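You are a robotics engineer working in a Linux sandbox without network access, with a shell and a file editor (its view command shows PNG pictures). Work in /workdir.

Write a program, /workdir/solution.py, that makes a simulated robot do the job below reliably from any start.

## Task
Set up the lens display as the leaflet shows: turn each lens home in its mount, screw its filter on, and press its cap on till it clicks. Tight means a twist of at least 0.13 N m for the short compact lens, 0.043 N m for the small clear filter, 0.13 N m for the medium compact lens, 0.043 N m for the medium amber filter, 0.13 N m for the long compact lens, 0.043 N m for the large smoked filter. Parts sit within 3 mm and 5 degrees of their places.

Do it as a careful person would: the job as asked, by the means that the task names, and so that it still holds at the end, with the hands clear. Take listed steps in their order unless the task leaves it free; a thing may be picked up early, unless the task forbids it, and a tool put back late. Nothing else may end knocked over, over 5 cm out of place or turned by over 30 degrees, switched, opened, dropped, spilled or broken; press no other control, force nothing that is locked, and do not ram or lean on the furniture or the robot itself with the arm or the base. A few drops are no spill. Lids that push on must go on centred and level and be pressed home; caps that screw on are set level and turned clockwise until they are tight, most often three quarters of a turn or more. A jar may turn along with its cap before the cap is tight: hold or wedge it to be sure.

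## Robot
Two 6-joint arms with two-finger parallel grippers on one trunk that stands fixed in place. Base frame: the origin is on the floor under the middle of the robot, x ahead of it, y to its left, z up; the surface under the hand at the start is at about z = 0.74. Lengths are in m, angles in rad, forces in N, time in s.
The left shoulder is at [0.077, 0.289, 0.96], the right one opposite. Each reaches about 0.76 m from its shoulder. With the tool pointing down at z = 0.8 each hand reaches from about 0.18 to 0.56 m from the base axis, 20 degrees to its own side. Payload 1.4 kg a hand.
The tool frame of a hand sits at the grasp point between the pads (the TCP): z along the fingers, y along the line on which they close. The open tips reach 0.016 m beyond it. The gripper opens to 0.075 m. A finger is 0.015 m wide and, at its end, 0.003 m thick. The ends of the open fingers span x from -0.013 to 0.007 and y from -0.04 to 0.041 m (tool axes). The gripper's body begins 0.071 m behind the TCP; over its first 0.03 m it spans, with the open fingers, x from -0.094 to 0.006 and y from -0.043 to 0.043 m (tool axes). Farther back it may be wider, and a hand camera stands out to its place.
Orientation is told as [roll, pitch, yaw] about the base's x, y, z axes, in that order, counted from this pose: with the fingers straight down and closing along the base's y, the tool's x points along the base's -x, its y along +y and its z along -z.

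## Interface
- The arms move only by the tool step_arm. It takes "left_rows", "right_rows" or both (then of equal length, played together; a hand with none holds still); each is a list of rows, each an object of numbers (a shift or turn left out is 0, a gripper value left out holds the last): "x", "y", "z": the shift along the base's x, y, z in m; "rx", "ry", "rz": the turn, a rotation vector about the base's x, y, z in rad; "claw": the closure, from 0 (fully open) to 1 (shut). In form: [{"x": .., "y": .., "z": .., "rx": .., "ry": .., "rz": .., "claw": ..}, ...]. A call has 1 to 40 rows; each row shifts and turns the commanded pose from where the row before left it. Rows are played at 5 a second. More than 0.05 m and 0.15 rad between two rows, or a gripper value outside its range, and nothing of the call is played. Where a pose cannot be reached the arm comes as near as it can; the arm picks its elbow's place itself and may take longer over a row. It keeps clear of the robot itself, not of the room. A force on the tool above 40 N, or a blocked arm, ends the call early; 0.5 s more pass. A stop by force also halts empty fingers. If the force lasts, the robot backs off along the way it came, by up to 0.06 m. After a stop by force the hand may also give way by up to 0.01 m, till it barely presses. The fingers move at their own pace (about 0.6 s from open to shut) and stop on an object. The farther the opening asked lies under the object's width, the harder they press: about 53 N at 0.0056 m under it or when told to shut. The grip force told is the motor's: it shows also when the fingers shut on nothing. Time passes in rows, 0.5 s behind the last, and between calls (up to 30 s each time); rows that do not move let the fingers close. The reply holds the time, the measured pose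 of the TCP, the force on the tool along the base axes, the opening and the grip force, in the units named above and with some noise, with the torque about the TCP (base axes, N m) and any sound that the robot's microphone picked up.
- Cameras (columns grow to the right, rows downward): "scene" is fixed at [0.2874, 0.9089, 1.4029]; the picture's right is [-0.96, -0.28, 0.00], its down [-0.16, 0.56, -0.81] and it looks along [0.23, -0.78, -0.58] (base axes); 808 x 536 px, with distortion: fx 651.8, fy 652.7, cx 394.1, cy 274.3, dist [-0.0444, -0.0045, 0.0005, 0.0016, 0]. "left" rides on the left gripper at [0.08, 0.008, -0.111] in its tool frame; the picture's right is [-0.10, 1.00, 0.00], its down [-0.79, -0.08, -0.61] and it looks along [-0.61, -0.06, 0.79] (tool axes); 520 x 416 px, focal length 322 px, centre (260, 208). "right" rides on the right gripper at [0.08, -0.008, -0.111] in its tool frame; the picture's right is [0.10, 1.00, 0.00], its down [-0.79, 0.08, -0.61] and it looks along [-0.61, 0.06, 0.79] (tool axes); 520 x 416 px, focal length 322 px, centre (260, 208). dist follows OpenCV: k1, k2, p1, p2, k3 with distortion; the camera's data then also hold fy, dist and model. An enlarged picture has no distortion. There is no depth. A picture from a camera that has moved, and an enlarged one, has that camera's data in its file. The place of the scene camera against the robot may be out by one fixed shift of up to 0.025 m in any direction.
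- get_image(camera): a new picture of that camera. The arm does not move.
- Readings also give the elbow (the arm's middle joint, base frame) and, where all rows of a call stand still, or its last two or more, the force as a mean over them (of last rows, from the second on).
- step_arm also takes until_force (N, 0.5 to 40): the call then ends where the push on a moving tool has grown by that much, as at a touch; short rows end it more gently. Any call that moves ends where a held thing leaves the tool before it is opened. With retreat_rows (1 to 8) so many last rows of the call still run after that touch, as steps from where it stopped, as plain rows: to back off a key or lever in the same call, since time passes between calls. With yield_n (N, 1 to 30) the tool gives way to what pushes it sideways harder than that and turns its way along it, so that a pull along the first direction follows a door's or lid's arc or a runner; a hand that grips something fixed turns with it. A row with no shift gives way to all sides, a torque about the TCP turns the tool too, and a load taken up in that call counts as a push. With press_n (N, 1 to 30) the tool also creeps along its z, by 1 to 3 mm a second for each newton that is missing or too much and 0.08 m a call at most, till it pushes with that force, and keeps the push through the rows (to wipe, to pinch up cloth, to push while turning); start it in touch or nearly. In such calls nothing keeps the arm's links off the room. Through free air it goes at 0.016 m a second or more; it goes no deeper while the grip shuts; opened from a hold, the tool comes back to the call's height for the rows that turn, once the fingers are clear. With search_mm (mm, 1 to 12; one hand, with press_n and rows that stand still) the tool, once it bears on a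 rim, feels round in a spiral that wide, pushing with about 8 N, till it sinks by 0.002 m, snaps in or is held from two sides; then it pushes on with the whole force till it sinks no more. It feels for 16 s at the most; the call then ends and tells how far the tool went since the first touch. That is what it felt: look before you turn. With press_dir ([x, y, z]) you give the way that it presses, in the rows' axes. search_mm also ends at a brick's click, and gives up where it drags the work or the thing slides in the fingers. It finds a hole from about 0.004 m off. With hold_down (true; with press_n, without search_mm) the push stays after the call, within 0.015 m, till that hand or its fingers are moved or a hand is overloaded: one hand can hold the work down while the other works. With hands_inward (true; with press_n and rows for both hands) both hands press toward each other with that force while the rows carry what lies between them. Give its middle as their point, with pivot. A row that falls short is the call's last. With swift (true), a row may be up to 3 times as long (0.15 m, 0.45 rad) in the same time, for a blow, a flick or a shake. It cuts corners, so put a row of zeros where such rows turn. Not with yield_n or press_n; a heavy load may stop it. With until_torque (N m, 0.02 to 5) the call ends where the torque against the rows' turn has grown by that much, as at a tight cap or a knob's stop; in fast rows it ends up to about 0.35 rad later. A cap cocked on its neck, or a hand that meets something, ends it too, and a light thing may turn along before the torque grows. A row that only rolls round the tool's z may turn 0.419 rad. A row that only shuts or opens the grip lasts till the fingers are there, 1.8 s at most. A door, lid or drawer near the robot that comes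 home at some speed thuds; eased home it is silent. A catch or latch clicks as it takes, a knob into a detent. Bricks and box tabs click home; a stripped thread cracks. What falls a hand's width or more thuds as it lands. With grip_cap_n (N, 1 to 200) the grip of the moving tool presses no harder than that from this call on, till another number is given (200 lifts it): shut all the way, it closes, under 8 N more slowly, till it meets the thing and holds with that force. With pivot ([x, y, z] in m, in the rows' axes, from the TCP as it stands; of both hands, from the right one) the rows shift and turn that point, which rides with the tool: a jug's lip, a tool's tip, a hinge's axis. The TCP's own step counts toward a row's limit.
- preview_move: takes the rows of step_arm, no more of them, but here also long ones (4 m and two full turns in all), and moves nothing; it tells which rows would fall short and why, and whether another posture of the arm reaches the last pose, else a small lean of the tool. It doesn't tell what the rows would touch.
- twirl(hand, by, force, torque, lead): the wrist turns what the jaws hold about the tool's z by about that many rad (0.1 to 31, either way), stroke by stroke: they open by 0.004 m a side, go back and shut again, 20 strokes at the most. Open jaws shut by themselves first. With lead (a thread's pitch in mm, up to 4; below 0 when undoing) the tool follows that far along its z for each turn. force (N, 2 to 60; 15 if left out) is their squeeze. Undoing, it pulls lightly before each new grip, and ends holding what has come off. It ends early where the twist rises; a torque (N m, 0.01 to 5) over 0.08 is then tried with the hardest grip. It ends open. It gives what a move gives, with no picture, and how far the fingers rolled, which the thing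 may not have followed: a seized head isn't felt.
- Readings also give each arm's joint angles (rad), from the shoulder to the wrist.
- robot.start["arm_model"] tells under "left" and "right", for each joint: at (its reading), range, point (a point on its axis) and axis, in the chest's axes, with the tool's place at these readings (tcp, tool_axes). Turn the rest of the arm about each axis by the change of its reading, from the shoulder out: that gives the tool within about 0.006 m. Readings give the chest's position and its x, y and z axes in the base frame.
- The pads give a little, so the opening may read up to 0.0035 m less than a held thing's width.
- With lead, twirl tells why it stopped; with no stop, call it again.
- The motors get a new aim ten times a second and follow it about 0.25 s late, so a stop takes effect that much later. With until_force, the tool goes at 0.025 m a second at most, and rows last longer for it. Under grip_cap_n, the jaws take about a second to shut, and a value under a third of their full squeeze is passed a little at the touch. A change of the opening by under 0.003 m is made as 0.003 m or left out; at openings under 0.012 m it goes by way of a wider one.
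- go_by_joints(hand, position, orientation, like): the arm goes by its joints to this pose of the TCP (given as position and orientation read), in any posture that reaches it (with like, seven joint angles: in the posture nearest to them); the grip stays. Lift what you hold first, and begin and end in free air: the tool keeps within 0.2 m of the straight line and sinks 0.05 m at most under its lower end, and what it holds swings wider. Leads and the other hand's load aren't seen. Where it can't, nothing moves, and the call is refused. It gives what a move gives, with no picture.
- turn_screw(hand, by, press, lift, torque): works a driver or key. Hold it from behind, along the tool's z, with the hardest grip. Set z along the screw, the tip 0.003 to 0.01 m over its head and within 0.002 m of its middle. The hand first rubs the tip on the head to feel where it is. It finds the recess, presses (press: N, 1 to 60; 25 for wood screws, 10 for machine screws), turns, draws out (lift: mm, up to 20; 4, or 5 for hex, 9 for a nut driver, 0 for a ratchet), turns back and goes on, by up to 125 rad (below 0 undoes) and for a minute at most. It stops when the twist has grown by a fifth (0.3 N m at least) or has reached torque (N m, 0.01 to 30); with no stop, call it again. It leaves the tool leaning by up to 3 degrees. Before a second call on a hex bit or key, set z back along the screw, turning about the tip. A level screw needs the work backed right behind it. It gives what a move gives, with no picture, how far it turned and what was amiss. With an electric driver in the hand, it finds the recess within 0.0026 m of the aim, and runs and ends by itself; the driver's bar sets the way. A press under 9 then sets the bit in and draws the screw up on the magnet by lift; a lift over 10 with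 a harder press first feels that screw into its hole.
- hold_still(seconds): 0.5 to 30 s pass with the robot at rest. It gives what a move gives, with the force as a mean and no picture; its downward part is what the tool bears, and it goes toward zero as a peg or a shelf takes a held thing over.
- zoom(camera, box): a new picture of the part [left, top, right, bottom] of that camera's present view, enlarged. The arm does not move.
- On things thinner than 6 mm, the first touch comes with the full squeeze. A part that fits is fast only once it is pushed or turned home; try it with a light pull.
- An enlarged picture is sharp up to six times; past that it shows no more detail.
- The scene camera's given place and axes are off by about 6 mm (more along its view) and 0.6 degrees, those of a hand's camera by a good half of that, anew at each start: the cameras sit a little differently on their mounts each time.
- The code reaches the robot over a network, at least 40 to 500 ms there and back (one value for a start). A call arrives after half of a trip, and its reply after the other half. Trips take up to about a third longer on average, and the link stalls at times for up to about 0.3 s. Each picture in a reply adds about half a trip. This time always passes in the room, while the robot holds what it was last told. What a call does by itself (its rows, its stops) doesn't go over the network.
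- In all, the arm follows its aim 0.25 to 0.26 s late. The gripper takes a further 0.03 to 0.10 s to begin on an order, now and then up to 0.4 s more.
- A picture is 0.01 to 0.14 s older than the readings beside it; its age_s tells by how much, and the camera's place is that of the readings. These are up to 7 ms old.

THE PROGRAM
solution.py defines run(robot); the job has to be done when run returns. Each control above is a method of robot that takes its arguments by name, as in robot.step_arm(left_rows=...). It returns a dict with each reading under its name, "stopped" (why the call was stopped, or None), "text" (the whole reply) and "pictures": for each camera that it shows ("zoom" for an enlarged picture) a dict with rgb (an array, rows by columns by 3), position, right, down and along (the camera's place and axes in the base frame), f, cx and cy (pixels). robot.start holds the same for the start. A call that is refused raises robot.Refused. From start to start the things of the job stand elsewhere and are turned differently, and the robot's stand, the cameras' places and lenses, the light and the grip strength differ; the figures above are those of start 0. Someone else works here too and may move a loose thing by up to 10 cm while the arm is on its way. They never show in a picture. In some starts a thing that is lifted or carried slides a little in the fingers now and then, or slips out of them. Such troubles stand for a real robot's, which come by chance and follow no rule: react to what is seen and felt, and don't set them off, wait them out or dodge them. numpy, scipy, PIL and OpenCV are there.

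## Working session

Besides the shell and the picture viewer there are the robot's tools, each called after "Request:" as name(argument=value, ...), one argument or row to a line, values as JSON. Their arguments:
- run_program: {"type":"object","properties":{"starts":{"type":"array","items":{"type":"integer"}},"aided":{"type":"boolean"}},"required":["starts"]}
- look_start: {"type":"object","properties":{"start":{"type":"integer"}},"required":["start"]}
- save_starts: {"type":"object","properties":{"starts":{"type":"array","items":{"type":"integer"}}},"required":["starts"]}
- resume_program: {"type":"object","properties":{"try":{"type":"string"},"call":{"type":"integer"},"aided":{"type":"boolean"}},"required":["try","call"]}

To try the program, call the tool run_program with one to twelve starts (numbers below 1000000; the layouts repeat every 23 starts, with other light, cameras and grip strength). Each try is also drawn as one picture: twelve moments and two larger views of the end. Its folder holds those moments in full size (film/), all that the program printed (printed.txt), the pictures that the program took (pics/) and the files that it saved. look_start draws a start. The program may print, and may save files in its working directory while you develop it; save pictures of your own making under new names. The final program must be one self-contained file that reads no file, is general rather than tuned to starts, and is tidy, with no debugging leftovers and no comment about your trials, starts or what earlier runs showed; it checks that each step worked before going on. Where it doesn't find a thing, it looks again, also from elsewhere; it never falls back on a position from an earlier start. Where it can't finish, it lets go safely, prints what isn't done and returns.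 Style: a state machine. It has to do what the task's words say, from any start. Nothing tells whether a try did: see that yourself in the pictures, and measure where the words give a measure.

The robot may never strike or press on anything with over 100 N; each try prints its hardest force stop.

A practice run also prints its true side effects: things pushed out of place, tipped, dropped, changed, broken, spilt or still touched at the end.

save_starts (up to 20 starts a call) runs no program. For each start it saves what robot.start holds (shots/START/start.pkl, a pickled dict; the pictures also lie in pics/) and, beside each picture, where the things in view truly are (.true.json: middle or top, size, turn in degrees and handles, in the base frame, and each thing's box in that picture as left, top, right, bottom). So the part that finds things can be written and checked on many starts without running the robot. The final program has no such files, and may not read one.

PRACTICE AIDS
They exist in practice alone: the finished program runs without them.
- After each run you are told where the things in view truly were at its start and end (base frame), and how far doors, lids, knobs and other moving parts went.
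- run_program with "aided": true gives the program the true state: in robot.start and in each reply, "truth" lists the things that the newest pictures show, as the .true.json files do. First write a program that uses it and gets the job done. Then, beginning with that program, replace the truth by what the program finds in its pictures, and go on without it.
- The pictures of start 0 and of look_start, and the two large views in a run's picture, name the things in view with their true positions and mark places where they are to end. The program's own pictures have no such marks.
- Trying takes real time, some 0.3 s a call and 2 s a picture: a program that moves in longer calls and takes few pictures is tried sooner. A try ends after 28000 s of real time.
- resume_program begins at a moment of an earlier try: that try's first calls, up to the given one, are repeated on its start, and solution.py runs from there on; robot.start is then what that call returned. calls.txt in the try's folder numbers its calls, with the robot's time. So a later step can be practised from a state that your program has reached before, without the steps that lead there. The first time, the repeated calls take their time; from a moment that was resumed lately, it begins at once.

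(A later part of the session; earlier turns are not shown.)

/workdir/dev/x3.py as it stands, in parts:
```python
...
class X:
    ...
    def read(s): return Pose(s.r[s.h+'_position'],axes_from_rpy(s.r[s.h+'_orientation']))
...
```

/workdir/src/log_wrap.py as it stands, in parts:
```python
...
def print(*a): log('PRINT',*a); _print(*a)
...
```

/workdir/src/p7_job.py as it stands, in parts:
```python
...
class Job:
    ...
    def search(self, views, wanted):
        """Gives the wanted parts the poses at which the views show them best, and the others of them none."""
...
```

Request:
run_program(
  starts=[200,201,202,203,204,205,206,207,208,209,210,211],
)

```text
start 200: the program ran to its end; ended at 1303 s after 937 calls; force stops 0; side effects: none; picture: runs/044_start200/film.png
truly, at the start (base frame, m): lens display rail middle [0.474, 0.047, 0.752], turned -10.0 degrees; short compact lens middle [0.575, 0.272, 0.76], turned 24.0 degrees; small clear filter middle [0.47, -0.28, 0.759], turned -111.0 degrees; small pinch cap middle [0.534, -0.189, 0.759], turned -106.0 degrees; medium compact lens middle [0.351, 0.242, 0.767], turned -63.0 degrees; medium amber filter middle [0.445, -0.122, 0.759], turned -91.0 degrees; medium pinch cap middle [0.547, -0.268, 0.759], turned -92.0 degrees; long compact lens middle [0.656, 0.465, 0.769], turned 38.0 degrees; large smoked filter middle [0.457, -0.201, 0.759], turned -71.0 degrees; large pinch cap middle [0.522, -0.11, 0.759], turned -78.0 degrees; filter board middle [0.496, -0.195, 0.747], turned -81.0 degrees
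truly, at the end (base frame, m): lens display rail middle [0.474, 0.047, 0.752], turned -10.0 degrees; small clear filter middle [0.385, 0.072, 0.801], turned -71.0 degrees; small pinch cap middle [0.385, 0.072, 0.808], turned -76.0 degrees; medium amber filter middle [0.476, 0.056, 0.815], turned -81.0 degrees; medium pinch cap middle [0.476, 0.056, 0.822], turned -62.0 degrees; long compact lens middle [0.566, 0.04, 0.797], turned -4.0 degrees; large smoked filter middle [0.566, 0.04, 0.839], turned -61.0 degrees; large pinch cap middle [0.566, 0.04, 0.846], turned -68.0 degrees; lens holder middle [0.535, 0.42, 0.747], turned -122.0 degrees
The lens display is set up.

start 201: the program ran to its end; ended at 1622 s after 1094 calls; force stops 0; side effects: none; picture: runs/044_start201/film.png
truly, at the start (base frame, m): lens display rail middle [0.463, 0.007, 0.752], turned -8.0 degrees; short compact lens middle [0.432, 0.202, 0.76], turned 118.0 degrees; small clear filter middle [0.397, -0.352, 0.759], turned -111.0 degrees; small pinch cap middle [0.461, -0.261, 0.759], turned -106.0 degrees; medium compact lens middle [0.643, 0.187, 0.767], turned 169.0 degrees; medium amber filter middle [0.372, -0.194, 0.759], turned -91.0 degrees; medium pinch cap middle [0.474, -0.34, 0.759], turned -92.0 degrees; long compact lens middle [0.638, 0.301, 0.769], turned 158.0 degrees; large smoked filter middle [0.384, -0.273, 0.759], turned -71.0 degrees; large pinch cap middle [0.449, -0.182, 0.759], turned -78.0 degrees; lens holder middle [0.535, 0.37, 0.747], turned -122.0 degrees; filter board middle [0.423, -0.267, 0.747], turned -81.0 degrees
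truly, at the end (base frame, m): lens display rail middle [0.463, 0.008, 0.752], turned -8.0 degrees; short compact lens middle [0.373, 0.029, 0.778], turned 25.0 degrees; small clear filter middle [0.373, 0.029, 0.801], turned -60.0 degrees; small pinch cap middle [0.373, 0.029, 0.808], turned -66.0 degrees; medium compact lens middle [0.464, 0.016, 0.785], turned 73.0 degrees; medium amber filter middle [0.464, 0.016, 0.815], turned -71.0 degrees; medium pinch cap middle [0.464, 0.016, 0.822], turned -42.0 degrees; long compact lens middle [0.556, 0.004, 0.797], turned 104.0 degrees; large smoked filter middle [0.556, 0.004, 0.839], turned 6.0 degrees; large pinch cap middle [0.556, 0.004, 0.846], turned -58.0 degrees; filter board middle [0.423, -0.267, 0.747], turned -81.0 degrees; lens holder middle [0.535, 0.37, 0.747], turned -122.0 degrees
The lens display is set up.

start 202: the program ran to its end; ended at 1705 s after 1310 calls; force stops 0; side effects: none; picture: runs/044_start202/film.png
truly, at the start (base frame, m): lens display rail middle [0.511, 0.025, 0.752], turned 4.0 degrees; short compact lens middle [0.653, 0.187, 0.76], turned 57.0 degrees; small clear filter middle [0.467, -0.32, 0.759], turned -97.0 degrees; small pinch cap middle [0.507, -0.215, 0.759], turned -92.0 degrees; medium compact lens middle [0.37, 0.203, 0.767], turned 53.0 degrees; medium amber filter middle [0.404, -0.172, 0.759], turned -77.0 degrees; medium pinch cap middle [0.539, -0.289, 0.759], turned -78.0 degrees; long compact lens middle [0.737, 0.265, 0.769], turned 91.0 degrees; large smoked filter middle [0.435, -0.246, 0.759], turned -57.0 degrees; large pinch cap middle [0.476, -0.142, 0.759], turned -64.0 degrees; filter board middle [0.471,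 -0.231, 0.747], turned -67.0 degrees
truly, at the end (base frame, m): lens display rail middle [0.508, 0.029, 0.752], turned 2.0 degrees; short compact lens middle [0.416, 0.035, 0.778], turned -37.0 degrees; small clear filter middle [0.416, 0.035, 0.801], turned -43.0 degrees; small pinch cap middle [0.416, 0.035, 0.808], turned -62.0 degrees; medium compact lens middle [0.508, 0.038, 0.785], turned -18.0 degrees; medium amber filter middle [0.508, 0.038, 0.815], turned -57.0 degrees; medium pinch cap middle [0.508, 0.038, 0.822], turned -48.0 degrees; long compact lens middle [0.6, 0.042, 0.797], turned 69.0 degrees; large smoked filter middle [0.6, 0.042, 0.839], turned 16.0 degrees; large pinch cap middle [0.6, 0.042, 0.846], turned -54.0 degrees; lens holder middle [0.535, 0.37, 0.747], turned -122.0 degrees; filter board middle [0.471, -0.231, 0.747], turned -67.0 degrees
short lens: the left arm was stopped on its way (stopped in row 1 (left hand): the held thing left the tool; the commanded pose is now the measured one)
long lens: it is not in the fingers
smoked filter: the hand does not get to its place
The lens display is set up.

start 203: the program ran to its end; ended at 1295 s after 901 calls; force stops 0; side effects: none; picture: runs/044_start203/film.png
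truly, at the start (base frame, m): lens display rail middle [0.387, 0.103, 0.752], turned -172.0 degrees; short compact lens middle [0.666, 0.278, 0.76], turned 138.0 degrees; small clear filter middle [0.463, -0.287, 0.759], turned -77.0 degrees; small pinch cap middle [0.466, -0.175, 0.759], turned -72.0 degrees; medium compact lens middle [0.432, 0.419, 0.767], turned 112.0 degrees; medium amber filter middle [0.354, -0.169, 0.759], turned -57.0 degrees; medium pinch cap middle [0.52, -0.234, 0.759], turned -58.0 degrees; long compact lens middle [0.56, 0.252, 0.769], turned -172.0 degrees; large smoked filter middle [0.409, -0.228, 0.759], turned -37.0 degrees; large pinch cap middle [0.412, -0.116, 0.759], turned -44.0 degrees; filter board middle [0.437, -0.201, 0.747], turned -47.0 degrees; lens holder middle [0.535, 0.42, 0.747], turned -122.0 degrees
truly, at the end (base frame, m): lens display rail middle [0.387, 0.103, 0.752], turned -172.0 degrees; short compact lens middle [0.479, 0.107, 0.778], turned 66.0 degrees; small clear filter middle [0.479, 0.107, 0.801], turned -28.0 degrees; small pinch cap middle [0.479, 0.107, 0.808], turned -53.0 degrees; medium compact lens middle [0.388, 0.094, 0.785], turned -9.0 degrees; medium amber filter middle [0.388, 0.094, 0.815], turned -28.0 degrees; medium pinch cap middle [0.388, 0.094, 0.822], turned -18.0 degrees; long compact lens middle [0.297, 0.082, 0.797], turned -16.0 degrees; large smoked filter middle [0.297, 0.082, 0.839], turned 13.0 degrees; large pinch cap middle [0.297, 0.082, 0.846], turned -14.0 degrees; lens holder middle [0.535, 0.42, 0.747], turned -122.0 degrees; filter board middle [0.437, -0.201, 0.747], turned -47.0 degrees
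The lens display is set up.

start 204: the program ran to its end; ended at 1442 s after 1033 calls; force stops 0; side effects: none; picture: runs/044_start204/film.png
truly, at the start (base frame, m): lens display rail middle [0.476, 0.074, 0.752], turned 95.0 degrees; short compact lens middle [0.71, 0.402, 0.76], turned 156.0 degrees; small clear filter middle [0.508, -0.365, 0.759], turned -84.0 degrees; small pinch cap middle [0.524, -0.255, 0.759], turned -79.0 degrees; medium compact lens middle [0.343, 0.279, 0.767], turned -165.0 degrees; medium amber filter middle [0.414, -0.236, 0.759], turned -64.0 degrees; medium pinch cap middle [0.571, -0.319, 0.759], turned -65.0 degrees; long compact lens middle [0.393, 0.488, 0.769], turned 87.0 degrees; large smoked filter middle [0.461, -0.301, 0.759], turned -44.0 degrees; large pinch cap middle [0.477, -0.19, 0.759], turned -51.0 degrees; filter board middle [0.492, -0.278, 0.747], turned -54.0 degrees
truly, at the end (base frame, m): lens display rail middle [0.476, 0.073, 0.752], turned 94.0 degrees; short compact lens middle [0.474, -0.019, 0.778], turned 51.0 degrees; small pinch cap middle [0.474, -0.019, 0.808], turned -39.0 degrees; medium amber filter middle [0.467, 0.073, 0.815], turned -35.0 degrees; medium pinch cap middle [0.467, 0.073, 0.822], turned -25.0 degrees; long compact lens middle [0.46, 0.164, 0.797], turned -163.0 degrees; large smoked filter middle [0.46, 0.164, 0.839], turned -14.0 degrees; large pinch cap middle [0.46, 0.164, 0.846], turned -11.0 degrees; lens holder middle [0.535, 0.37, 0.747], turned -122.0 degrees; filter board middle [0.492, -0.278, 0.747], turned -54.0 degrees
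The lens display is set up.

start 205: the program ran to its end; ended at 1333 s after 969 calls; force stops 0; side effects: none; picture: runs/044_start205/film.png
truly, at the start (base frame, m): lens display rail middle [0.384, 0.126, 0.752], turned 8.0 degrees; short compact lens middle [0.604, 0.163, 0.76], turned -155.0 degrees; small clear filter middle [0.464, -0.193, 0.759], turned -84.0 degrees; small pinch cap middle [0.481, -0.083, 0.759], turned -79.0 degrees; medium compact lens middle [0.682, 0.525, 0.767], turned 111.0 degrees; medium amber filter middle [0.371, -0.064, 0.759], turned -64.0 degrees; medium pinch cap middle [0.527, -0.148, 0.759], turned -65.0 degrees; long compact lens middle [0.785, 0.49, 0.769], turned -47.0 degrees; large smoked filter middle [0.417, -0.129, 0.759], turned -44.0 degrees; large pinch cap middle [0.434, -0.018, 0.759], turned -51.0 degrees; lens holder middle [0.535, 0.47, 0.747], turned -122.0 degrees; filter board middle [0.449, -0.106, 0.747], turned -54.0 degrees
truly, at the end (base frame, m): lens display rail middle [0.384, 0.126, 0.752], turned 8.0 degrees; short compact lens middle [0.292, 0.123, 0.778], turned 64.0 degrees; small clear filter middle [0.292, 0.123, 0.801], turned -33.0 degrees; small pinch cap middle [0.292, 0.123, 0.808], turned -50.0 degrees; medium compact lens middle [0.383, 0.135, 0.785], turned -49.0 degrees; medium amber filter middle [0.383, 0.135, 0.815], turned -24.0 degrees; medium pinch cap middle [0.383, 0.135, 0.822], turned -35.0 degrees; long compact lens middle [0.474, 0.148, 0.797], turned 88.0 degrees; large smoked filter middle [0.474, 0.148, 0.839], turned -14.0 degrees; large pinch cap middle [0.474, 0.148, 0.846], turned -31.0 degrees; lens holder middle [0.535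, 0.47, 0.747], turned -122.0 degrees
The lens display is set up.

start 206: the program ran to its end; ended at 1308 s after 872 calls; force stops 0; side effects: none; picture: runs/044_start206/film.png
truly, at the start (base frame, m): lens display rail middle [0.399, 0.104, 0.752], turned -179.0 degrees; short compact lens middle [0.58, 0.478, 0.76], turned 160.0 degrees; small clear filter middle [0.485, -0.217, 0.759], turned -69.0 degrees; small pinch cap middle [0.473, -0.106, 0.759], turned -64.0 degrees; medium compact lens middle [0.436, 0.457, 0.767], turned 172.0 degrees; medium amber filter middle [0.362, -0.115, 0.759], turned -49.0 degrees; medium pinch cap middle [0.535, -0.157, 0.759], turned -50.0 degrees; long compact lens middle [0.405, 0.192, 0.769], turned -133.0 degrees; large smoked filter middle [0.424, -0.166, 0.759], turned -29.0 degrees; large pinch cap middle [0.411, -0.055, 0.759], turned -36.0 degrees; lens holder middle [0.568, 0.286, 0.747], turned -135.0 degrees; filter board middle [0.448, -0.136, 0.747], turned -39.0 degrees
truly, at the end (base frame, m): lens display rail middle [0.399, 0.104, 0.752], turned -179.0 degrees; short compact lens middle [0.491, 0.096, 0.778], turned 55.0 degrees; small clear filter middle [0.491, 0.096, 0.801], turned -40.0 degrees; small pinch cap middle [0.491, 0.096, 0.808], turned -45.0 degrees; medium compact lens middle [0.399, 0.095, 0.785], turned 51.0 degrees; medium amber filter middle [0.399, 0.095, 0.815], turned -29.0 degrees; medium pinch cap middle [0.399, 0.095, 0.822], turned -20.0 degrees; long compact lens middle [0.307, 0.094, 0.797], turned -96.0 degrees; large smoked filter middle [0.307, 0.094, 0.839], turned 11.0 degrees; large pinch cap middle [0.307, 0.094, 0.846], turned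 -6.0 degrees
The lens display is set up.

start 207: the program ran to its end; ended at 1413 s after 989 calls; force stops 0; side effects: none; picture: runs/044_start207/film.png
truly, at the start (base frame, m): lens display rail middle [0.382, 0.076, 0.752], turned 2.0 degrees; short compact lens middle [0.513, 0.229, 0.76], turned 151.0 degrees; small clear filter middle [0.485, -0.248, 0.759], turned -85.0 degrees; small pinch cap middle [0.503, -0.138, 0.759], turned -80.0 degrees; medium compact lens middle [0.601, 0.127, 0.767], turned -83.0 degrees; medium amber filter middle [0.393, -0.117, 0.759], turned -65.0 degrees; medium pinch cap middle [0.549, -0.203, 0.759], turned -66.0 degrees; long compact lens middle [0.75, 0.514, 0.769], turned -56.0 degrees; large smoked filter middle [0.439, -0.182, 0.759], turned -45.0 degrees; large pinch cap middle [0.457, -0.072, 0.759], turned -52.0 degrees; filter board middle [0.471, -0.16, 0.747], turned -55.0 degrees; lens holder middle [0.535, 0.42, 0.747], turned -122.0 degrees
truly, at the end (base frame, m): lens display rail middle [0.382, 0.077, 0.752], turned 2.0 degrees; short compact lens middle [0.289, 0.082, 0.778], turned 50.0 degrees; small clear filter middle [0.289, 0.082, 0.801], turned -35.0 degrees; small pinch cap middle [0.289, 0.082, 0.808], turned -39.0 degrees; medium compact lens middle [0.381, 0.086, 0.785], turned -165.0 degrees; medium amber filter middle [0.381, 0.086, 0.815], turned -45.0 degrees; medium pinch cap middle [0.381, 0.086, 0.822], turned -26.0 degrees; long compact lens middle [0.473, 0.089, 0.797], turned 53.0 degrees; large smoked filter middle [0.473, 0.089, 0.839], turned -25.0 degrees; large pinch cap middle [0.473, 0.089, 0.846], turned -42.0 degrees; lens holder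 middle [0.535, 0.42, 0.747], turned -122.0 degrees
The lens display is set up.

start 208: the program ran to its end; ended at 1628 s after 1248 calls; force stops 0; side effects: none; picture: runs/044_start208/film.png
truly, at the start (base frame, m): lens display rail middle [0.567, 0.031, 0.752], turned 125.0 degrees; short compact lens middle [0.402, 0.322, 0.76], turned 156.0 degrees; small clear filter middle [0.487, -0.404, 0.759], turned -102.0 degrees; small pinch cap middle [0.538, -0.304, 0.759], turned -97.0 degrees; medium compact lens middle [0.688, 0.483, 0.767], turned 142.0 degrees; medium amber filter middle [0.439, -0.251, 0.759], turned -82.0 degrees; medium pinch cap middle [0.562, -0.38, 0.759], turned -83.0 degrees; long compact lens middle [0.641, 0.272, 0.769], turned -130.0 degrees; large smoked filter middle [0.463, -0.327, 0.759], turned -62.0 degrees; large pinch cap middle [0.513, -0.228, 0.759], turned -69.0 degrees; lens holder middle [0.591, 0.331, 0.747], turned -133.0 degrees; filter board middle [0.5, -0.316, 0.747], turned -72.0 degrees
truly, at the end (base frame, m): lens display rail middle [0.566, 0.031, 0.752], turned 125.0 degrees; short compact lens middle [0.611, -0.05, 0.778], turned 34.0 degrees; small clear filter middle [0.611, -0.05, 0.801], turned -63.0 degrees; small pinch cap middle [0.611, -0.05, 0.808], turned -78.0 degrees; medium compact lens middle [0.559, 0.026, 0.785], turned -154.0 degrees; medium amber filter middle [0.559, 0.026, 0.815], turned -49.0 degrees; medium pinch cap middle [0.559, 0.026, 0.822], turned -44.0 degrees; long compact lens middle [0.506, 0.101, 0.797], turned -166.0 degrees; large smoked filter middle [0.506, 0.101, 0.839], turned -12.0 degrees; large pinch cap middle [0.506,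 0.101, 0.846], turned -40.0 degrees; filter board middle [0.5, -0.316, 0.747], turned -72.0 degrees
medium lens: it is not in the fingers
The lens display is set up.

start 209: the program ran to its end; ended at 1350 s after 994 calls; force stops 0; side effects: none; picture: runs/044_start209/film.png
truly, at the start (base frame, m): lens display rail middle [0.427, 0.17, 0.752], turned 152.0 degrees; short compact lens middle [0.648, 0.399, 0.76], turned -88.0 degrees; small clear filter middle [0.558, -0.193, 0.759], turned -67.0 degrees; small pinch cap middle [0.542, -0.083, 0.759], turned -62.0 degrees; medium compact lens middle [0.454, 0.461, 0.767], turned -150.0 degrees; medium amber filter middle [0.431, -0.097, 0.759], turned -47.0 degrees; medium pinch cap middle [0.605, -0.131, 0.759], turned -48.0 degrees; long compact lens middle [0.637, 0.285, 0.769], turned -113.0 degrees; large smoked filter middle [0.495, -0.145, 0.759], turned -27.0 degrees; large pinch cap middle [0.478, -0.034, 0.759], turned -34.0 degrees; lens holder middle [0.535, 0.42, 0.747], turned -122.0 degrees
truly, at the end (base frame, m): lens display rail middle [0.427, 0.17, 0.752], turned 152.0 degrees; short compact lens middle [0.504, 0.119, 0.778], turned -179.0 degrees; small clear filter middle [0.504, 0.119, 0.801], turned -39.0 degrees; small pinch cap middle [0.504, 0.119, 0.808], turned -34.0 degrees; medium compact lens middle [0.423, 0.162, 0.785], turned 109.0 degrees; medium amber filter middle [0.423, 0.162, 0.815], turned -17.0 degrees; medium pinch cap middle [0.423, 0.162, 0.822], turned -18.0 degrees; long compact lens middle [0.341, 0.204, 0.797], turned -106.0 degrees; large smoked filter middle [0.341, 0.204, 0.839], turned 13.0 degrees; large pinch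 cap middle [0.341, 0.204, 0.846], turned -13.0 degrees; lens holder middle [0.535, 0.42, 0.747], turned -122.0 degrees
The lens display is set up.

start 210: the program ran to its end; ended at 1650 s after 1032 calls; force stops 0; side effects: none; picture: runs/044_start210/film.png
truly, at the start (base frame, m): lens display rail middle [0.376, 0.106, 0.752], turned -38.0 degrees; short compact lens middle [0.621, 0.018, 0.76], turned 67.0 degrees; small clear filter middle [0.56, -0.304, 0.759], turned -81.0 degrees; small pinch cap middle [0.57, -0.193, 0.759], turned -76.0 degrees; medium compact lens middle [0.533, 0.286, 0.767], turned -155.0 degrees; medium amber filter middle [0.459, -0.18, 0.759], turned -61.0 degrees; medium pinch cap middle [0.621, -0.255, 0.759], turned -62.0 degrees; long compact lens middle [0.645, 0.241, 0.769], turned 117.0 degrees; large smoked filter middle [0.51, -0.242, 0.759], turned -41.0 degrees; large pinch cap middle [0.52, -0.131, 0.759], turned -48.0 degrees; filter board middle [0.54, -0.217, 0.747], turned -51.0 degrees
truly, at the end (base frame, m): lens display rail middle [0.376, 0.106, 0.752], turned -38.0 degrees; short compact lens middle [0.31, 0.17, 0.778], turned -63.0 degrees; small clear filter middle [0.31, 0.17, 0.801], turned -22.0 degrees; small pinch cap middle [0.31, 0.17, 0.808], turned -26.0 degrees; medium compact lens middle [0.382, 0.114, 0.785], turned 73.0 degrees; medium amber filter middle [0.382, 0.114, 0.815], turned -31.0 degrees; medium pinch cap middle [0.382, 0.114, 0.822], turned -22.0 degrees; long compact lens middle [0.454, 0.057, 0.797], turned 82.0 degrees; large smoked filter middle [0.454, 0.057, 0.839], turned -27.0 degrees; large pinch cap middle [0.454, 0.057, 0.846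], turned -28.0 degrees; lens holder middle [0.567, 0.409, 0.747], turned -154.0 degrees
The lens display is set up.

start 211: the program ran to its end; ended at 1451 s after 989 calls; force stops 0; side effects: none; picture: runs/044_start211/film.png
truly, at the start (base frame, m): lens display rail middle [0.355, 0.052, 0.752], turned -11.0 degrees; short compact lens middle [0.601, 0.058, 0.76], turned -154.0 degrees; small clear filter middle [0.434, -0.403, 0.759], turned -97.0 degrees; small pinch cap middle [0.475, -0.299, 0.759], turned -92.0 degrees; medium compact lens middle [0.649, 0.33, 0.767], turned 29.0 degrees; medium amber filter middle [0.371, -0.256, 0.759], turned -77.0 degrees; medium pinch cap middle [0.506, -0.372, 0.759], turned -78.0 degrees; long compact lens middle [0.593, 0.473, 0.773], turned 83.0 degrees; large smoked filter middle [0.403, -0.329, 0.759], turned -57.0 degrees; large pinch cap middle [0.443, -0.225, 0.759], turned -64.0 degrees; filter board middle [0.439, -0.314, 0.747], turned -67.0 degrees
truly, at the end (base frame, m): lens display rail middle [0.355, 0.052, 0.752], turned -11.0 degrees; short compact lens middle [0.267, 0.078, 0.778], turned -157.0 degrees; small clear filter middle [0.267, 0.078, 0.801], turned -13.0 degrees; small pinch cap middle [0.267, 0.078, 0.808], turned -33.0 degrees; medium compact lens middle [0.357, 0.061, 0.785], turned -163.0 degrees; medium amber filter middle [0.357, 0.061, 0.815], turned -37.0 degrees; medium pinch cap middle [0.357, 0.061, 0.822], turned -18.0 degrees; long compact lens middle [0.447, 0.044, 0.797], turned 55.0 degrees; large smoked filter middle [0.447, 0.044, 0.839], turned -17.0 degrees; large pinch cap middle [0.447, 0.044, 0.846], turned -34.0 degrees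; filter board middle [0.439, -0.314, 0.747], turned -67.0 degrees; lens holder middle [0.542, 0.362, 0.747], turned -147.0 degrees
The lens display is set up.
```

View /workdir/runs/044_start202/film.png

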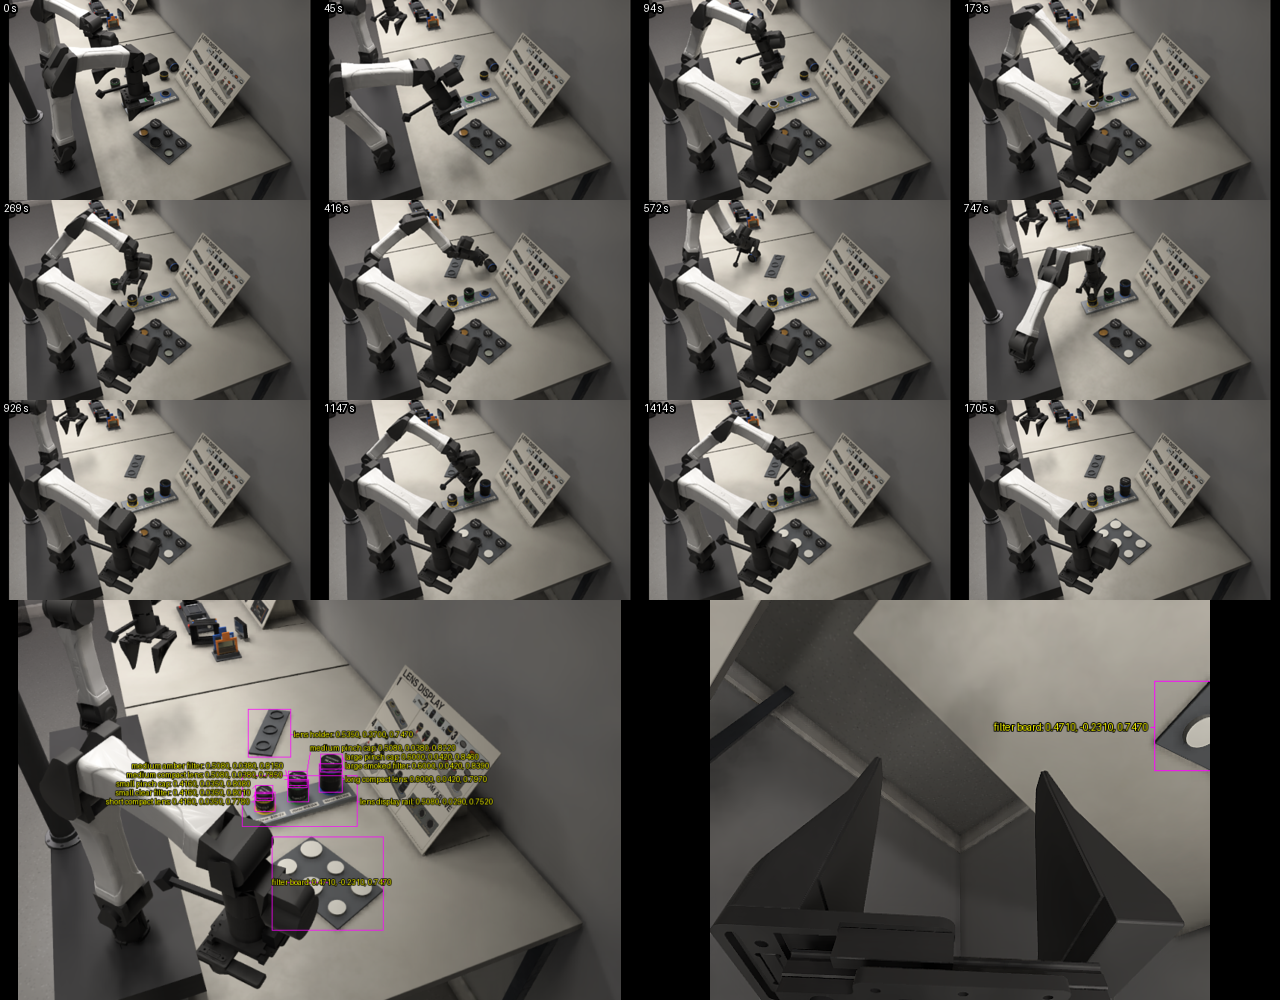

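```bash
cd /workdir/runs; python - <<'E'
import re
for s in (202,):
    C=[l.split() for l in open(f'044_start{s}/calls.txt')]; C=[c for c in C if c and c[0].isdigit()]
    run=0
    for i,c in enumerate(C):
        if c[3]=='step_arm': run+=1
        else:
            if run>=30: print(s,'step run',run,'ends at',c[0],c[1])
            run=0
E
```

```text
202 step run 37 ends at 175 217.8
202 step run 32 ends at 265 315.6
202 step run 82 ends at 705 926.1
202 step run 104 ends at 861 1156.6
202 step run 225 ends at 1146 1508.3
```

```bash
cd /workdir/runs; python - <<'E'
import glob,re,numpy as np,collections
R=collections.defaultdict(list); F=[]
for d in sorted(glob.glob('03[3-9]_start*')+glob.glob('04*_start*')):
    try: L=open(d+'/log.txt').read().split('\n')
    except: continue
    part=None; cur=[]
    for l in L:
        m=re.search(r'== (\w+) (\w+ (lens|filter))',l)
        if m and m[1]=='next_part' and cur: R[m[3]].append((max(cur),d,m[2],cur)); cur=[]
        if 'stroke' in l and ' of ' in l:
            v=re.findall(r' (\d+)(\*?):(-?[\d.]+)',l)
            if 'FIRM' in l and v: cur.append(float(v[-1][2]))
            elif v and not v[-1][1]: F.append(float(v[-1][2]))
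for k,v in R.items(): v.sort(); print(k,len(v),np.percentile([x[0] for x in v],[0,5,50,100]),[(x[1][1:],x[2][:5],x[3]) for x in v[:4]])
print('free running',len(F),np.percentile(F,[0,5,50,95,100]))
E
```

```text
lens 132 [0.3  0.36 0.5  0.81] [('34_start41', 'mediu', [0.23, 0.3]), ('42_start133', 'mediu', [0.24, 0.31]), ('34_start15', 'long ', [0.31, 0.32]), ('41_start133', 'mediu', [0.31, 0.32])]
filter 82 [0.3    0.3305 0.445  0.83  ] [('34_start28', 'clear', [0.24, 0.3]), ('34_start12', 'smoke', [0.31, 0.31]), ('33_start11', 'clear', [0.32, 0.28]), ('33_start14', 'smoke', [0.32, 0.28])]
free running 409 [-0.06 -0.01  0.03  0.11  0.22]
```

Request:
run_program(
  starts=[212,213,214,215,216,217,218,219,220,221,222],
)

```text
start 212: the program ran to its end; ended at 1293 s after 851 calls; force stops 0; side effects: none; picture: runs/045_start212/film.png
truly, at the start (base frame, m): lens display rail middle [0.357, 0.151, 0.752], turned 19.0 degrees; short compact lens middle [0.439, 0.396, 0.76], turned -125.0 degrees; small clear filter middle [0.445, -0.238, 0.759], turned -82.0 degrees; small pinch cap middle [0.456, -0.127, 0.759], turned -77.0 degrees; medium compact lens middle [0.626, 0.171, 0.767], turned 123.0 degrees; medium amber filter middle [0.346, -0.113, 0.759], turned -62.0 degrees; medium pinch cap middle [0.506, -0.19, 0.759], turned -63.0 degrees; long compact lens middle [0.674, 0.571, 0.769], turned -90.0 degrees; large smoked filter middle [0.395, -0.176, 0.759], turned -42.0 degrees; large pinch cap middle [0.407, -0.064, 0.759], turned -49.0 degrees; filter board middle [0.426, -0.151, 0.747], turned -52.0 degrees; lens holder middle [0.535, 0.42, 0.747], turned -122.0 degrees
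truly, at the end (base frame, m): lens display rail middle [0.356, 0.151, 0.752], turned 19.0 degrees; short compact lens middle [0.267, 0.129, 0.778], turned 83.0 degrees; small clear filter middle [0.267, 0.129, 0.801], turned -21.0 degrees; small pinch cap middle [0.267, 0.129, 0.808], turned -27.0 degrees; medium compact lens middle [0.353, 0.159, 0.785], turned 3.0 degrees; medium amber filter middle [0.353, 0.159, 0.815], turned -31.0 degrees; medium pinch cap middle [0.353, 0.159, 0.822], turned -13.0 degrees; long compact lens middle [0.44, 0.19, 0.797], turned 87.0 degrees; large smoked filter middle [0.44, 0.19, 0.839], turned -1.0 degrees; large pinch cap middle [0.44, 0.19, 0.846], turned -18.0 degrees; lens holder middle [0.535, 0.42, 0.747], turned -122.0 degrees
The lens display is set up.

start 213: the program ran to its end; ended at 1583 s after 988 calls; force stops 0; side effects: none; picture: runs/045_start213/film.png
truly, at the start (base frame, m): lens display rail middle [0.512, 0.142, 0.752], turned 14.0 degrees; short compact lens middle [0.59, 0.528, 0.765], turned 78.0 degrees; small clear filter middle [0.472, -0.279, 0.759], turned -63.0 degrees; small pinch cap middle [0.447, -0.171, 0.759], turned -58.0 degrees; medium compact lens middle [0.626, 0.37, 0.767], turned 105.0 degrees; medium amber filter middle [0.337, -0.193, 0.759], turned -43.0 degrees; medium pinch cap middle [0.514, -0.214, 0.759], turned -44.0 degrees; long compact lens middle [0.388, 0.295, 0.769], turned 32.0 degrees; large smoked filter middle [0.405, -0.236, 0.759], turned -23.0 degrees; large pinch cap middle [0.379, -0.127, 0.759], turned -30.0 degrees; filter board middle [0.426, -0.203, 0.747], turned -33.0 degrees; lens holder middle [0.517, 0.434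, 0.747], turned -104.0 degrees
truly, at the end (base frame, m): lens display rail middle [0.512, 0.142, 0.752], turned 14.0 degrees; short compact lens middle [0.421, 0.129, 0.778], turned 0.0 degrees; small clear filter middle [0.421, 0.129, 0.801], turned -13.0 degrees; small pinch cap middle [0.421, 0.129, 0.808], turned -28.0 degrees; medium compact lens middle [0.51, 0.151, 0.785], turned 14.0 degrees; medium amber filter middle [0.51, 0.151, 0.815], turned -2.0 degrees; medium pinch cap middle [0.51, 0.151, 0.822], turned 6.0 degrees; long compact lens middle [0.599, 0.173, 0.797], turned -79.0 degrees; large smoked filter middle [0.599, 0.173, 0.839], turned 17.0 degrees; large pinch cap middle [0.599, 0.173, 0.846], turned 10.0 degrees; lens holder middle [0.517, 0.434, 0.747], turned -104.0 degrees; filter board middle [0.426, -0.203, 0.747], turned -33.0 degrees
The lens display is set up.

start 214: the program ran to its end; ended at 1397 s after 974 calls; force stops 0; side effects: none; picture: runs/045_start214/film.png
truly, at the start (base frame, m): lens display rail middle [0.431, 0.135, 0.752], turned -110.0 degrees; short compact lens middle [0.68, 0.307, 0.76], turned 99.0 degrees; small clear filter middle [0.499, -0.307, 0.759], turned -103.0 degrees; small pinch cap middle [0.551, -0.208, 0.759], turned -98.0 degrees; medium compact lens middle [0.36, 0.336, 0.767], turned 109.0 degrees; medium amber filter middle [0.453, -0.154, 0.759], turned -83.0 degrees; medium pinch cap middle [0.574, -0.285, 0.759], turned -84.0 degrees; long compact lens middle [0.595, 0.218, 0.769], turned 103.0 degrees; large smoked filter middle [0.476, -0.23, 0.759], turned -63.0 degrees; large pinch cap middle [0.528, -0.131, 0.759], turned -70.0 degrees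; lens holder middle [0.535, 0.42, 0.747], turned -122.0 degrees; filter board middle [0.514, -0.219, 0.747], turned -73.0 degrees
truly, at the end (base frame, m): lens display rail middle [0.431, 0.135, 0.752], turned -110.0 degrees; short compact lens middle [0.471, 0.219, 0.778], turned 28.0 degrees; small clear filter middle [0.471, 0.219, 0.801], turned -23.0 degrees; small pinch cap middle [0.471, 0.219, 0.808], turned -19.0 degrees; medium compact lens middle [0.44, 0.132, 0.785], turned 17.0 degrees; medium amber filter middle [0.44, 0.132, 0.815], turned -53.0 degrees; medium pinch cap middle [0.44, 0.132, 0.822], turned -34.0 degrees; long compact lens middle [0.409, 0.045, 0.797], turned 6.0 degrees; large smoked filter middle [0.409, 0.045, 0.839], turned -24.0 degrees; large pinch cap middle [0.409, 0.045, 0.846], turned -41.0 degrees; lens holder middle [0.535, 0.42, 0.747], turned -122.0 degrees
The lens display is set up.

start 215: the program ran to its end; ended at 1784 s after 1224 calls; force stops 0; side effects: none; picture: runs/045_start215/film.png
truly, at the start (base frame, m): lens display rail middle [0.474, 0.027, 0.752], turned -172.0 degrees; short compact lens middle [0.691, 0.035, 0.76], turned -12.0 degrees; small clear filter middle [0.463, -0.388, 0.759], turned -109.0 degrees; small pinch cap middle [0.524, -0.294, 0.759], turned -104.0 degrees; medium compact lens middle [0.566, 0.386, 0.767], turned -86.0 degrees; medium amber filter middle [0.432, -0.231, 0.759], turned -89.0 degrees; medium pinch cap middle [0.539, -0.373, 0.759], turned -90.0 degrees; long compact lens middle [0.644, 0.165, 0.769], turned 12.0 degrees; large smoked filter middle [0.448, -0.309, 0.759], turned -69.0 degrees; large pinch cap middle [0.509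, -0.216, 0.759], turned -76.0 degrees; filter board middle [0.486, -0.302, 0.747], turned -79.0 degrees; lens holder middle [0.585, 0.27, 0.747], turned -122.0 degrees
truly, at the end (base frame, m): lens display rail middle [0.474, 0.027, 0.752], turned -172.0 degrees; short compact lens middle [0.567, 0.03, 0.778], turned -26.0 degrees; small clear filter middle [0.567, 0.03, 0.801], turned -84.0 degrees; small pinch cap middle [0.567, 0.03, 0.808], turned -74.0 degrees; medium compact lens middle [0.476, 0.018, 0.785], turned 162.0 degrees; medium amber filter middle [0.476, 0.018, 0.815], turned -49.0 degrees; medium pinch cap middle [0.476, 0.018, 0.822], turned -67.0 degrees; long compact lens middle [0.384, 0.006, 0.797], turned -39.0 degrees; large smoked filter middle [0.384, 0.006, 0.839], turned -19.0 degrees; large pinch cap middle [0.384, 0.006, 0.846], turned -36.0 degrees; filter board middle [0.486, -0.302, 0.747], turned -79.0 degrees
short lens: the right arm was stopped on its way (stopped in row 7 (right hand): the held thing left the tool; the commanded pose is now the measured one)
smoked filter: it is not to be seen on its seat
medium cap: it sits too deep between the fingers
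The lens display is set up.

start 216: the program ran to its end; ended at 1409 s after 970 calls; force stops 0; side effects: none; picture: runs/045_start216/film.png
truly, at the start (base frame, m): lens display rail middle [0.512, 0.102, 0.752], turned -17.0 degrees; short compact lens middle [0.476, 0.41, 0.764], turned -101.0 degrees; small clear filter middle [0.5, -0.309, 0.759], turned -64.0 degrees; small pinch cap middle [0.477, -0.199, 0.759], turned -59.0 degrees; medium compact lens middle [0.66, 0.303, 0.767], turned -149.0 degrees; medium amber filter middle [0.367, -0.219, 0.759], turned -44.0 degrees; medium pinch cap middle [0.544, -0.244, 0.759], turned -45.0 degrees; long compact lens middle [0.673, 0.437, 0.769], turned -52.0 degrees; large smoked filter middle [0.434, -0.264, 0.759], turned -24.0 degrees; large pinch cap middle [0.411, -0.155, 0.759], turned -31.0 degrees; lens holder middle [0.516, 0.376, 0.747], turned -112.0 degrees; filter board middle [0.455, -0.232, 0.747], turned -34.0 degrees
truly, at the end (base frame, m): lens display rail middle [0.512, 0.102, 0.752], turned -17.0 degrees; short compact lens middle [0.427, 0.137, 0.778], turned 158.0 degrees; small clear filter middle [0.427, 0.137, 0.801], turned -13.0 degrees; small pinch cap middle [0.427, 0.137, 0.808], turned -29.0 degrees; medium compact lens middle [0.515, 0.11, 0.785], turned 110.0 degrees; medium amber filter middle [0.515, 0.11, 0.815], turned -4.0 degrees; medium pinch cap middle [0.515, 0.11, 0.822], turned -15.0 degrees; long compact lens middle [0.603, 0.083, 0.797], turned -139.0 degrees; large smoked filter middle [0.603, 0.083, 0.839], turned 15.0 degrees; large pinch cap middle [0.603, 0.083, 0.846], turned -1.0 degrees; lens holder middle [0.516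, 0.376, 0.747], turned -112.0 degrees; filter board middle [0.455, -0.232, 0.747], turned -34.0 degrees
The lens display is set up.

start 217: the program ran to its end; ended at 1450 s after 1046 calls; force stops 0; side effects: none; picture: runs/045_start217/film.png
truly, at the start (base frame, m): lens display rail middle [0.518, 0.132, 0.752], turned 155.0 degrees; short compact lens middle [0.436, 0.516, 0.76], turned -112.0 degrees; small clear filter middle [0.516, -0.228, 0.759], turned -84.0 degrees; small pinch cap middle [0.533, -0.118, 0.759], turned -79.0 degrees; medium compact lens middle [0.666, 0.304, 0.767], turned 121.0 degrees; medium amber filter middle [0.423, -0.098, 0.759], turned -64.0 degrees; medium pinch cap middle [0.58, -0.183, 0.759], turned -65.0 degrees; long compact lens middle [0.546, 0.307, 0.769], turned 50.0 degrees; large smoked filter middle [0.47, -0.163, 0.759], turned -44.0 degrees; large pinch cap middle [0.486, -0.053, 0.759], turned -51.0 degrees; lens holder middle [0.535, 0.42, 0.747], turned -122.0 degrees
truly, at the end (base frame, m): lens display rail middle [0.518, 0.132, 0.752], turned 155.0 degrees; short compact lens middle [0.598, 0.085, 0.778], turned 137.0 degrees; small clear filter middle [0.598, 0.085, 0.801], turned -16.0 degrees; small pinch cap middle [0.598, 0.085, 0.808], turned -40.0 degrees; medium compact lens middle [0.514, 0.124, 0.785], turned 0.0 degrees; medium amber filter middle [0.514, 0.124, 0.815], turned -34.0 degrees; medium pinch cap middle [0.514, 0.124, 0.822], turned -36.0 degrees; long compact lens middle [0.431, 0.163, 0.797], turned -11.0 degrees; large smoked filter middle [0.431, 0.163, 0.839], turned -14.0 degrees; large pinch cap middle [0.431, 0.163, 0.846], turned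 -31.0 degrees; lens holder middle [0.535, 0.42, 0.747], turned -122.0 degrees
The lens display is set up.

start 218: the program ran to its end; ended at 1446 s after 891 calls; force stops 0; side effects: none; picture: runs/045_start218/film.png
truly, at the start (base frame, m): lens display rail middle [0.416, 0.201, 0.752], turned 139.0 degrees; short compact lens middle [0.323, 0.383, 0.76], turned -24.0 degrees; small clear filter middle [0.448, -0.235, 0.759], turned -87.0 degrees; small pinch cap middle [0.47, -0.126, 0.759], turned -82.0 degrees; medium compact lens middle [0.635, 0.068, 0.767], turned 100.0 degrees; medium amber filter middle [0.361, -0.101, 0.759], turned -67.0 degrees; medium pinch cap middle [0.514, -0.193, 0.759], turned -68.0 degrees; long compact lens middle [0.607, 0.434, 0.769], turned -171.0 degrees; large smoked filter middle [0.405, -0.168, 0.759], turned -47.0 degrees; large pinch cap middle [0.426, -0.059, 0.759], turned -54.0 degrees; filter board middle [0.437, -0.147, 0.747], turned -57.0 degrees
truly, at the end (base frame, m): lens display rail middle [0.416, 0.201, 0.752], turned 139.0 degrees; short compact lens middle [0.479, 0.134, 0.778], turned -135.0 degrees; small clear filter middle [0.479, 0.134, 0.801], turned -47.0 degrees; small pinch cap middle [0.479, 0.134, 0.808], turned -52.0 degrees; medium compact lens middle [0.41, 0.194, 0.785], turned -20.0 degrees; medium amber filter middle [0.41, 0.194, 0.815], turned -28.0 degrees; medium pinch cap middle [0.41, 0.194, 0.822], turned -18.0 degrees; long compact lens middle [0.34, 0.255, 0.797], turned 85.0 degrees; large smoked filter middle [0.34, 0.255, 0.839], turned -47.0 degrees; large pinch cap middle [0.34, 0.255, 0.846], turned -14.0 degrees; lens holder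 middle [0.535, 0.47, 0.747], turned -122.0 degrees
The lens display is set up.

start 219: the program ran to its end; ended at 2016 s after 1289 calls; force stops 0; side effects: none; picture: runs/045_start219/film.png
truly, at the start (base frame, m): lens display rail middle [0.503, 0.071, 0.752], turned -174.0 degrees; short compact lens middle [0.355, 0.189, 0.76], turned 10.0 degrees; small clear filter middle [0.437, -0.282, 0.759], turned -103.0 degrees; small pinch cap middle [0.489, -0.183, 0.759], turned -98.0 degrees; medium compact lens middle [0.7, 0.376, 0.767], turned 97.0 degrees; medium amber filter middle [0.391, -0.129, 0.759], turned -83.0 degrees; medium pinch cap middle [0.512, -0.26, 0.759], turned -84.0 degrees; long compact lens middle [0.588, 0.268, 0.769], turned 115.0 degrees; large smoked filter middle [0.414, -0.206, 0.759], turned -63.0 degrees; large pinch cap middle [0.465, -0.107, 0.759], turned -70.0 degrees; filter board middle [0.451, -0.195, 0.747], turned -73.0 degrees; lens holder middle [0.535, 0.42, 0.747], turned -122.0 degrees
truly, at the end (base frame, m): lens display rail middle [0.503, 0.071, 0.752], turned -174.0 degrees; short compact lens middle [0.595, 0.071, 0.778], turned 9.0 degrees; small clear filter middle [0.595, 0.071, 0.801], turned -4.0 degrees; small pinch cap middle [0.595, 0.071, 0.808], turned -68.0 degrees; medium compact lens middle [0.504, 0.062, 0.785], turned 5.0 degrees; medium amber filter middle [0.504, 0.062, 0.815], turned -63.0 degrees; medium pinch cap middle [0.504, 0.062, 0.822], turned -44.0 degrees; long compact lens middle [0.412, 0.053, 0.797], turned 65.0 degrees; large smoked filter middle [0.412, 0.053, 0.839], turned 16.0 degrees; large pinch cap middle [0.412, 0.053, 0.846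], turned -61.0 degrees; lens holder middle [0.535, 0.42, 0.747], turned -122.0 degrees; filter board middle [0.451, -0.194, 0.747], turned -73.0 degrees
clear filter: the hand does not get to its place
smoked filter: it is not to be seen on its seat
The lens display is set up.

start 220: the program ran to its end; ended at 1766 s after 1088 calls; force stops 0; side effects: none; picture: runs/045_start220/film.png
truly, at the start (base frame, m): lens display rail middle [0.472, 0.122, 0.752], turned -91.0 degrees; short compact lens middle [0.577, 0.164, 0.76], turned 10.0 degrees; small clear filter middle [0.458, -0.322, 0.759], turned -101.0 degrees; small pinch cap middle [0.505, -0.22, 0.759], turned -96.0 degrees; medium compact lens middle [0.338, 0.274, 0.767], turned 145.0 degrees; medium amber filter middle [0.405, -0.171, 0.759], turned -81.0 degrees; medium pinch cap middle [0.531, -0.296, 0.759], turned -82.0 degrees; long compact lens middle [0.381, 0.481, 0.769], turned 132.0 degrees; large smoked filter middle [0.431, -0.246, 0.759], turned -61.0 degrees; large pinch cap middle [0.478, -0.145, 0.759], turned -68.0 degrees; lens holder middle [0.455, 0.417, 0.747], turned -121.0 degrees; filter board middle [0.468, -0.233, 0.747], turned -71.0 degrees
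truly, at the end (base frame, m): lens display rail middle [0.472, 0.123, 0.752], turned -91.0 degrees; short compact lens middle [0.482, 0.214, 0.778], turned -51.0 degrees; small clear filter middle [0.482, 0.214, 0.801], turned -21.0 degrees; small pinch cap middle [0.482, 0.214, 0.808], turned -26.0 degrees; medium compact lens middle [0.481, 0.122, 0.785], turned 60.0 degrees; medium amber filter middle [0.481, 0.122, 0.815], turned -50.0 degrees; medium pinch cap middle [0.481, 0.122, 0.822], turned -32.0 degrees; long compact lens middle [0.48, 0.03, 0.797], turned 92.0 degrees; large smoked filter middle [0.48, 0.03, 0.839], turned -31.0 degrees; large pinch cap middle [0.48, 0.03, 0.846], turned -47.0 degrees; lens holder middle [0.452, 0.414, 0.747], turned -121.0 degrees; filter board middle [0.468, -0.233, 0.747], turned -71.0 degrees
The lens display is set up.

start 221: the program ran to its end; ended at 1571 s after 1085 calls; force stops 0; side effects: none; picture: runs/045_start221/film.png
truly, at the start (base frame, m): lens display rail middle [0.54, 0.056, 0.752], turned 15.0 degrees; short compact lens middle [0.458, 0.399, 0.76], turned 44.0 degrees; small clear filter middle [0.529, -0.363, 0.759], turned -77.0 degrees; small pinch cap middle [0.532, -0.251, 0.759], turned -72.0 degrees; medium compact lens middle [0.767, 0.374, 0.767], turned -167.0 degrees; medium amber filter middle [0.42, -0.246, 0.759], turned -57.0 degrees; medium pinch cap middle [0.586, -0.31, 0.759], turned -58.0 degrees; long compact lens middle [0.652, 0.249, 0.769], turned -147.0 degrees; large smoked filter middle [0.475, -0.304, 0.759], turned -37.0 degrees; large pinch cap middle [0.477, -0.193, 0.759], turned -44.0 degrees; lens holder middle [0.585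, 0.37, 0.747], turned -122.0 degrees; filter board middle [0.503, -0.278, 0.747], turned -47.0 degrees
truly, at the end (base frame, m): lens display rail middle [0.54, 0.057, 0.752], turned 15.0 degrees; short compact lens middle [0.449, 0.042, 0.778], turned -57.0 degrees; small clear filter middle [0.449, 0.042, 0.801], turned -26.0 degrees; small pinch cap middle [0.449, 0.042, 0.808], turned -33.0 degrees; medium compact lens middle [0.537, 0.065, 0.785], turned 93.0 degrees; medium amber filter middle [0.537, 0.065, 0.815], turned 3.0 degrees; medium pinch cap middle [0.537, 0.065, 0.822], turned -28.0 degrees; long compact lens middle [0.626, 0.089, 0.797], turned 122.0 degrees; large smoked filter middle [0.626, 0.089, 0.839], turned 32.0 degrees; large pinch cap middle [0.626, 0.089, 0.846], turned -13.0 degrees; filter board middle [0.503, -0.278, 0.747], turned -47.0 degrees
The lens display is set up.

start 222: the program ran to its end; ended at 1818 s after 1100 calls; force stops 0; side effects: none; picture: runs/045_start222/film.png
truly, at the start (base frame, m): lens display rail middle [0.482, 0.132, 0.752], turned -63.0 degrees; short compact lens middle [0.69, 0.419, 0.76], turned 23.0 degrees; small clear filter middle [0.491, -0.263, 0.759], turned -107.0 degrees; small pinch cap middle [0.549, -0.167, 0.759], turned -102.0 degrees; medium compact lens middle [0.601, 0.347, 0.767], turned 95.0 degrees; medium amber filter middle [0.454, -0.108, 0.759], turned -87.0 degrees; medium pinch cap middle [0.567, -0.245, 0.759], turned -88.0 degrees; long compact lens middle [0.681, 0.513, 0.769], turned -92.0 degrees; large smoked filter middle [0.473, -0.185, 0.759], turned -67.0 degrees; large pinch cap middle [0.53, -0.09, 0.759], turned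 -74.0 degrees; filter board middle [0.511, -0.176, 0.747], turned -77.0 degrees; lens holder middle [0.535, 0.42, 0.747], turned -122.0 degrees
truly, at the end (base frame, m): lens display rail middle [0.482, 0.133, 0.752], turned -63.0 degrees; short compact lens middle [0.449, 0.219, 0.778], turned -92.0 degrees; small clear filter middle [0.449, 0.219, 0.801], turned -27.0 degrees; small pinch cap middle [0.449, 0.219, 0.808], turned -52.0 degrees; medium compact lens middle [0.49, 0.137, 0.785], turned 14.0 degrees; medium amber filter middle [0.49, 0.137, 0.815], turned -57.0 degrees; medium pinch cap middle [0.49, 0.137, 0.822], turned -48.0 degrees; long compact lens middle [0.532, 0.054, 0.797], turned 35.0 degrees; large smoked filter middle [0.532, 0.054, 0.839], turned -44.0 degrees; large pinch cap middle [0.532, 0.054, 0.846], turned -63.0 degrees; lens holder middle [0.535, 0.421, 0.747], turned -122.0 degrees
long lens: the hand does not get to its place
The lens display is set up.
```

```bash
cd /workdir; cmp solution.py final_044.py && echo same; cmp solution.py runs/045_start222/solution.py && echo same_as_run; sed -n 1,32p solution.py; grep -n "#" solution.py | grep -v "# ---" | cut -c1-120; grep -n -i "print(\|\btry\b.*start\|earlier run\|debug\|TODO" solution.py | cut -c1-140; python - <<'E'
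import ast,re,cv2,numpy as np
s=open('solution.py').read(); t=ast.parse(s)
names=[n.name for n in ast.walk(t) if isinstance(n,(ast.FunctionDef,ast.ClassDef))]+[x.id for n in t.body if isinstance(n,ast.Assign) for g in n.targets for x in ast.walk(g) if isinstance(x,ast.Name)]
print('unused:',[n for n in set(names) if len(re.findall(r'\b'+n+r'\b',s))<2 and not n.startswith('__')])
ims=[cv2.imread(f'runs/044_start{k}/film.png')[600:,:640] for k in (200,204)]
cv2.imwrite('v/a.png',np.hstack(ims))
E
```

```text
same
same_as_run
"""Sets up the lens display: lenses into their mounts, filters screwed on, caps pressed on.

Every part is found with the hand cameras by laying a model of its edges over the pictures. The arms are soft
and their readings a little off, so each grasp and each insertion is corrected by a look from close by.
"""
import itertools
import math
from functools import cached_property

import cv2
import numpy as np
from scipy.optimize import least_squares
from scipy.spatial.transform import Rotation

# ---------------------------------------------------------------------------------------------------------------
# Geometry
# ---------------------------------------------------------------------------------------------------------------

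TABLE = 0.74
X, Y, UP = np.eye(3)
DEG = math.pi / 180


def length(v):
    return np.linalg.norm(v, axis=-1)


def unit(v):
    v = np.asarray(v, float)
    return v / np.maximum(length(v), 1e-12)[..., None]


16:# Geometry
119:# Arm kinematics
177:# Pictures and edge models
413:# The things of the job
720:# Finding things whose place is not known
907:# One arm: its corrected readings, its camera and its moves
951:    # Readings
983:    # Pictures
1012:    # Commands
1131:    # Keeping clear
1213:# Choosing the arm, the grasp and the way
1417:# The job, as a state machine
1490:    # What is known
1527:    # Moving and looking
1693:    # Holding a part
1752:    # Working on a seated part
1810:    # States: getting to know the table
1865:    # States: fetching a part
1992:    # States: fitting a part
2087:    # States: getting out of trouble, and the end
1484:                print(f"{self.part.name if self.part else 'looking round'}: {trouble}")
1488:        print("Not done: " + ", ".join(undone) if undone else "The lens display is set up.")
unused: []
```

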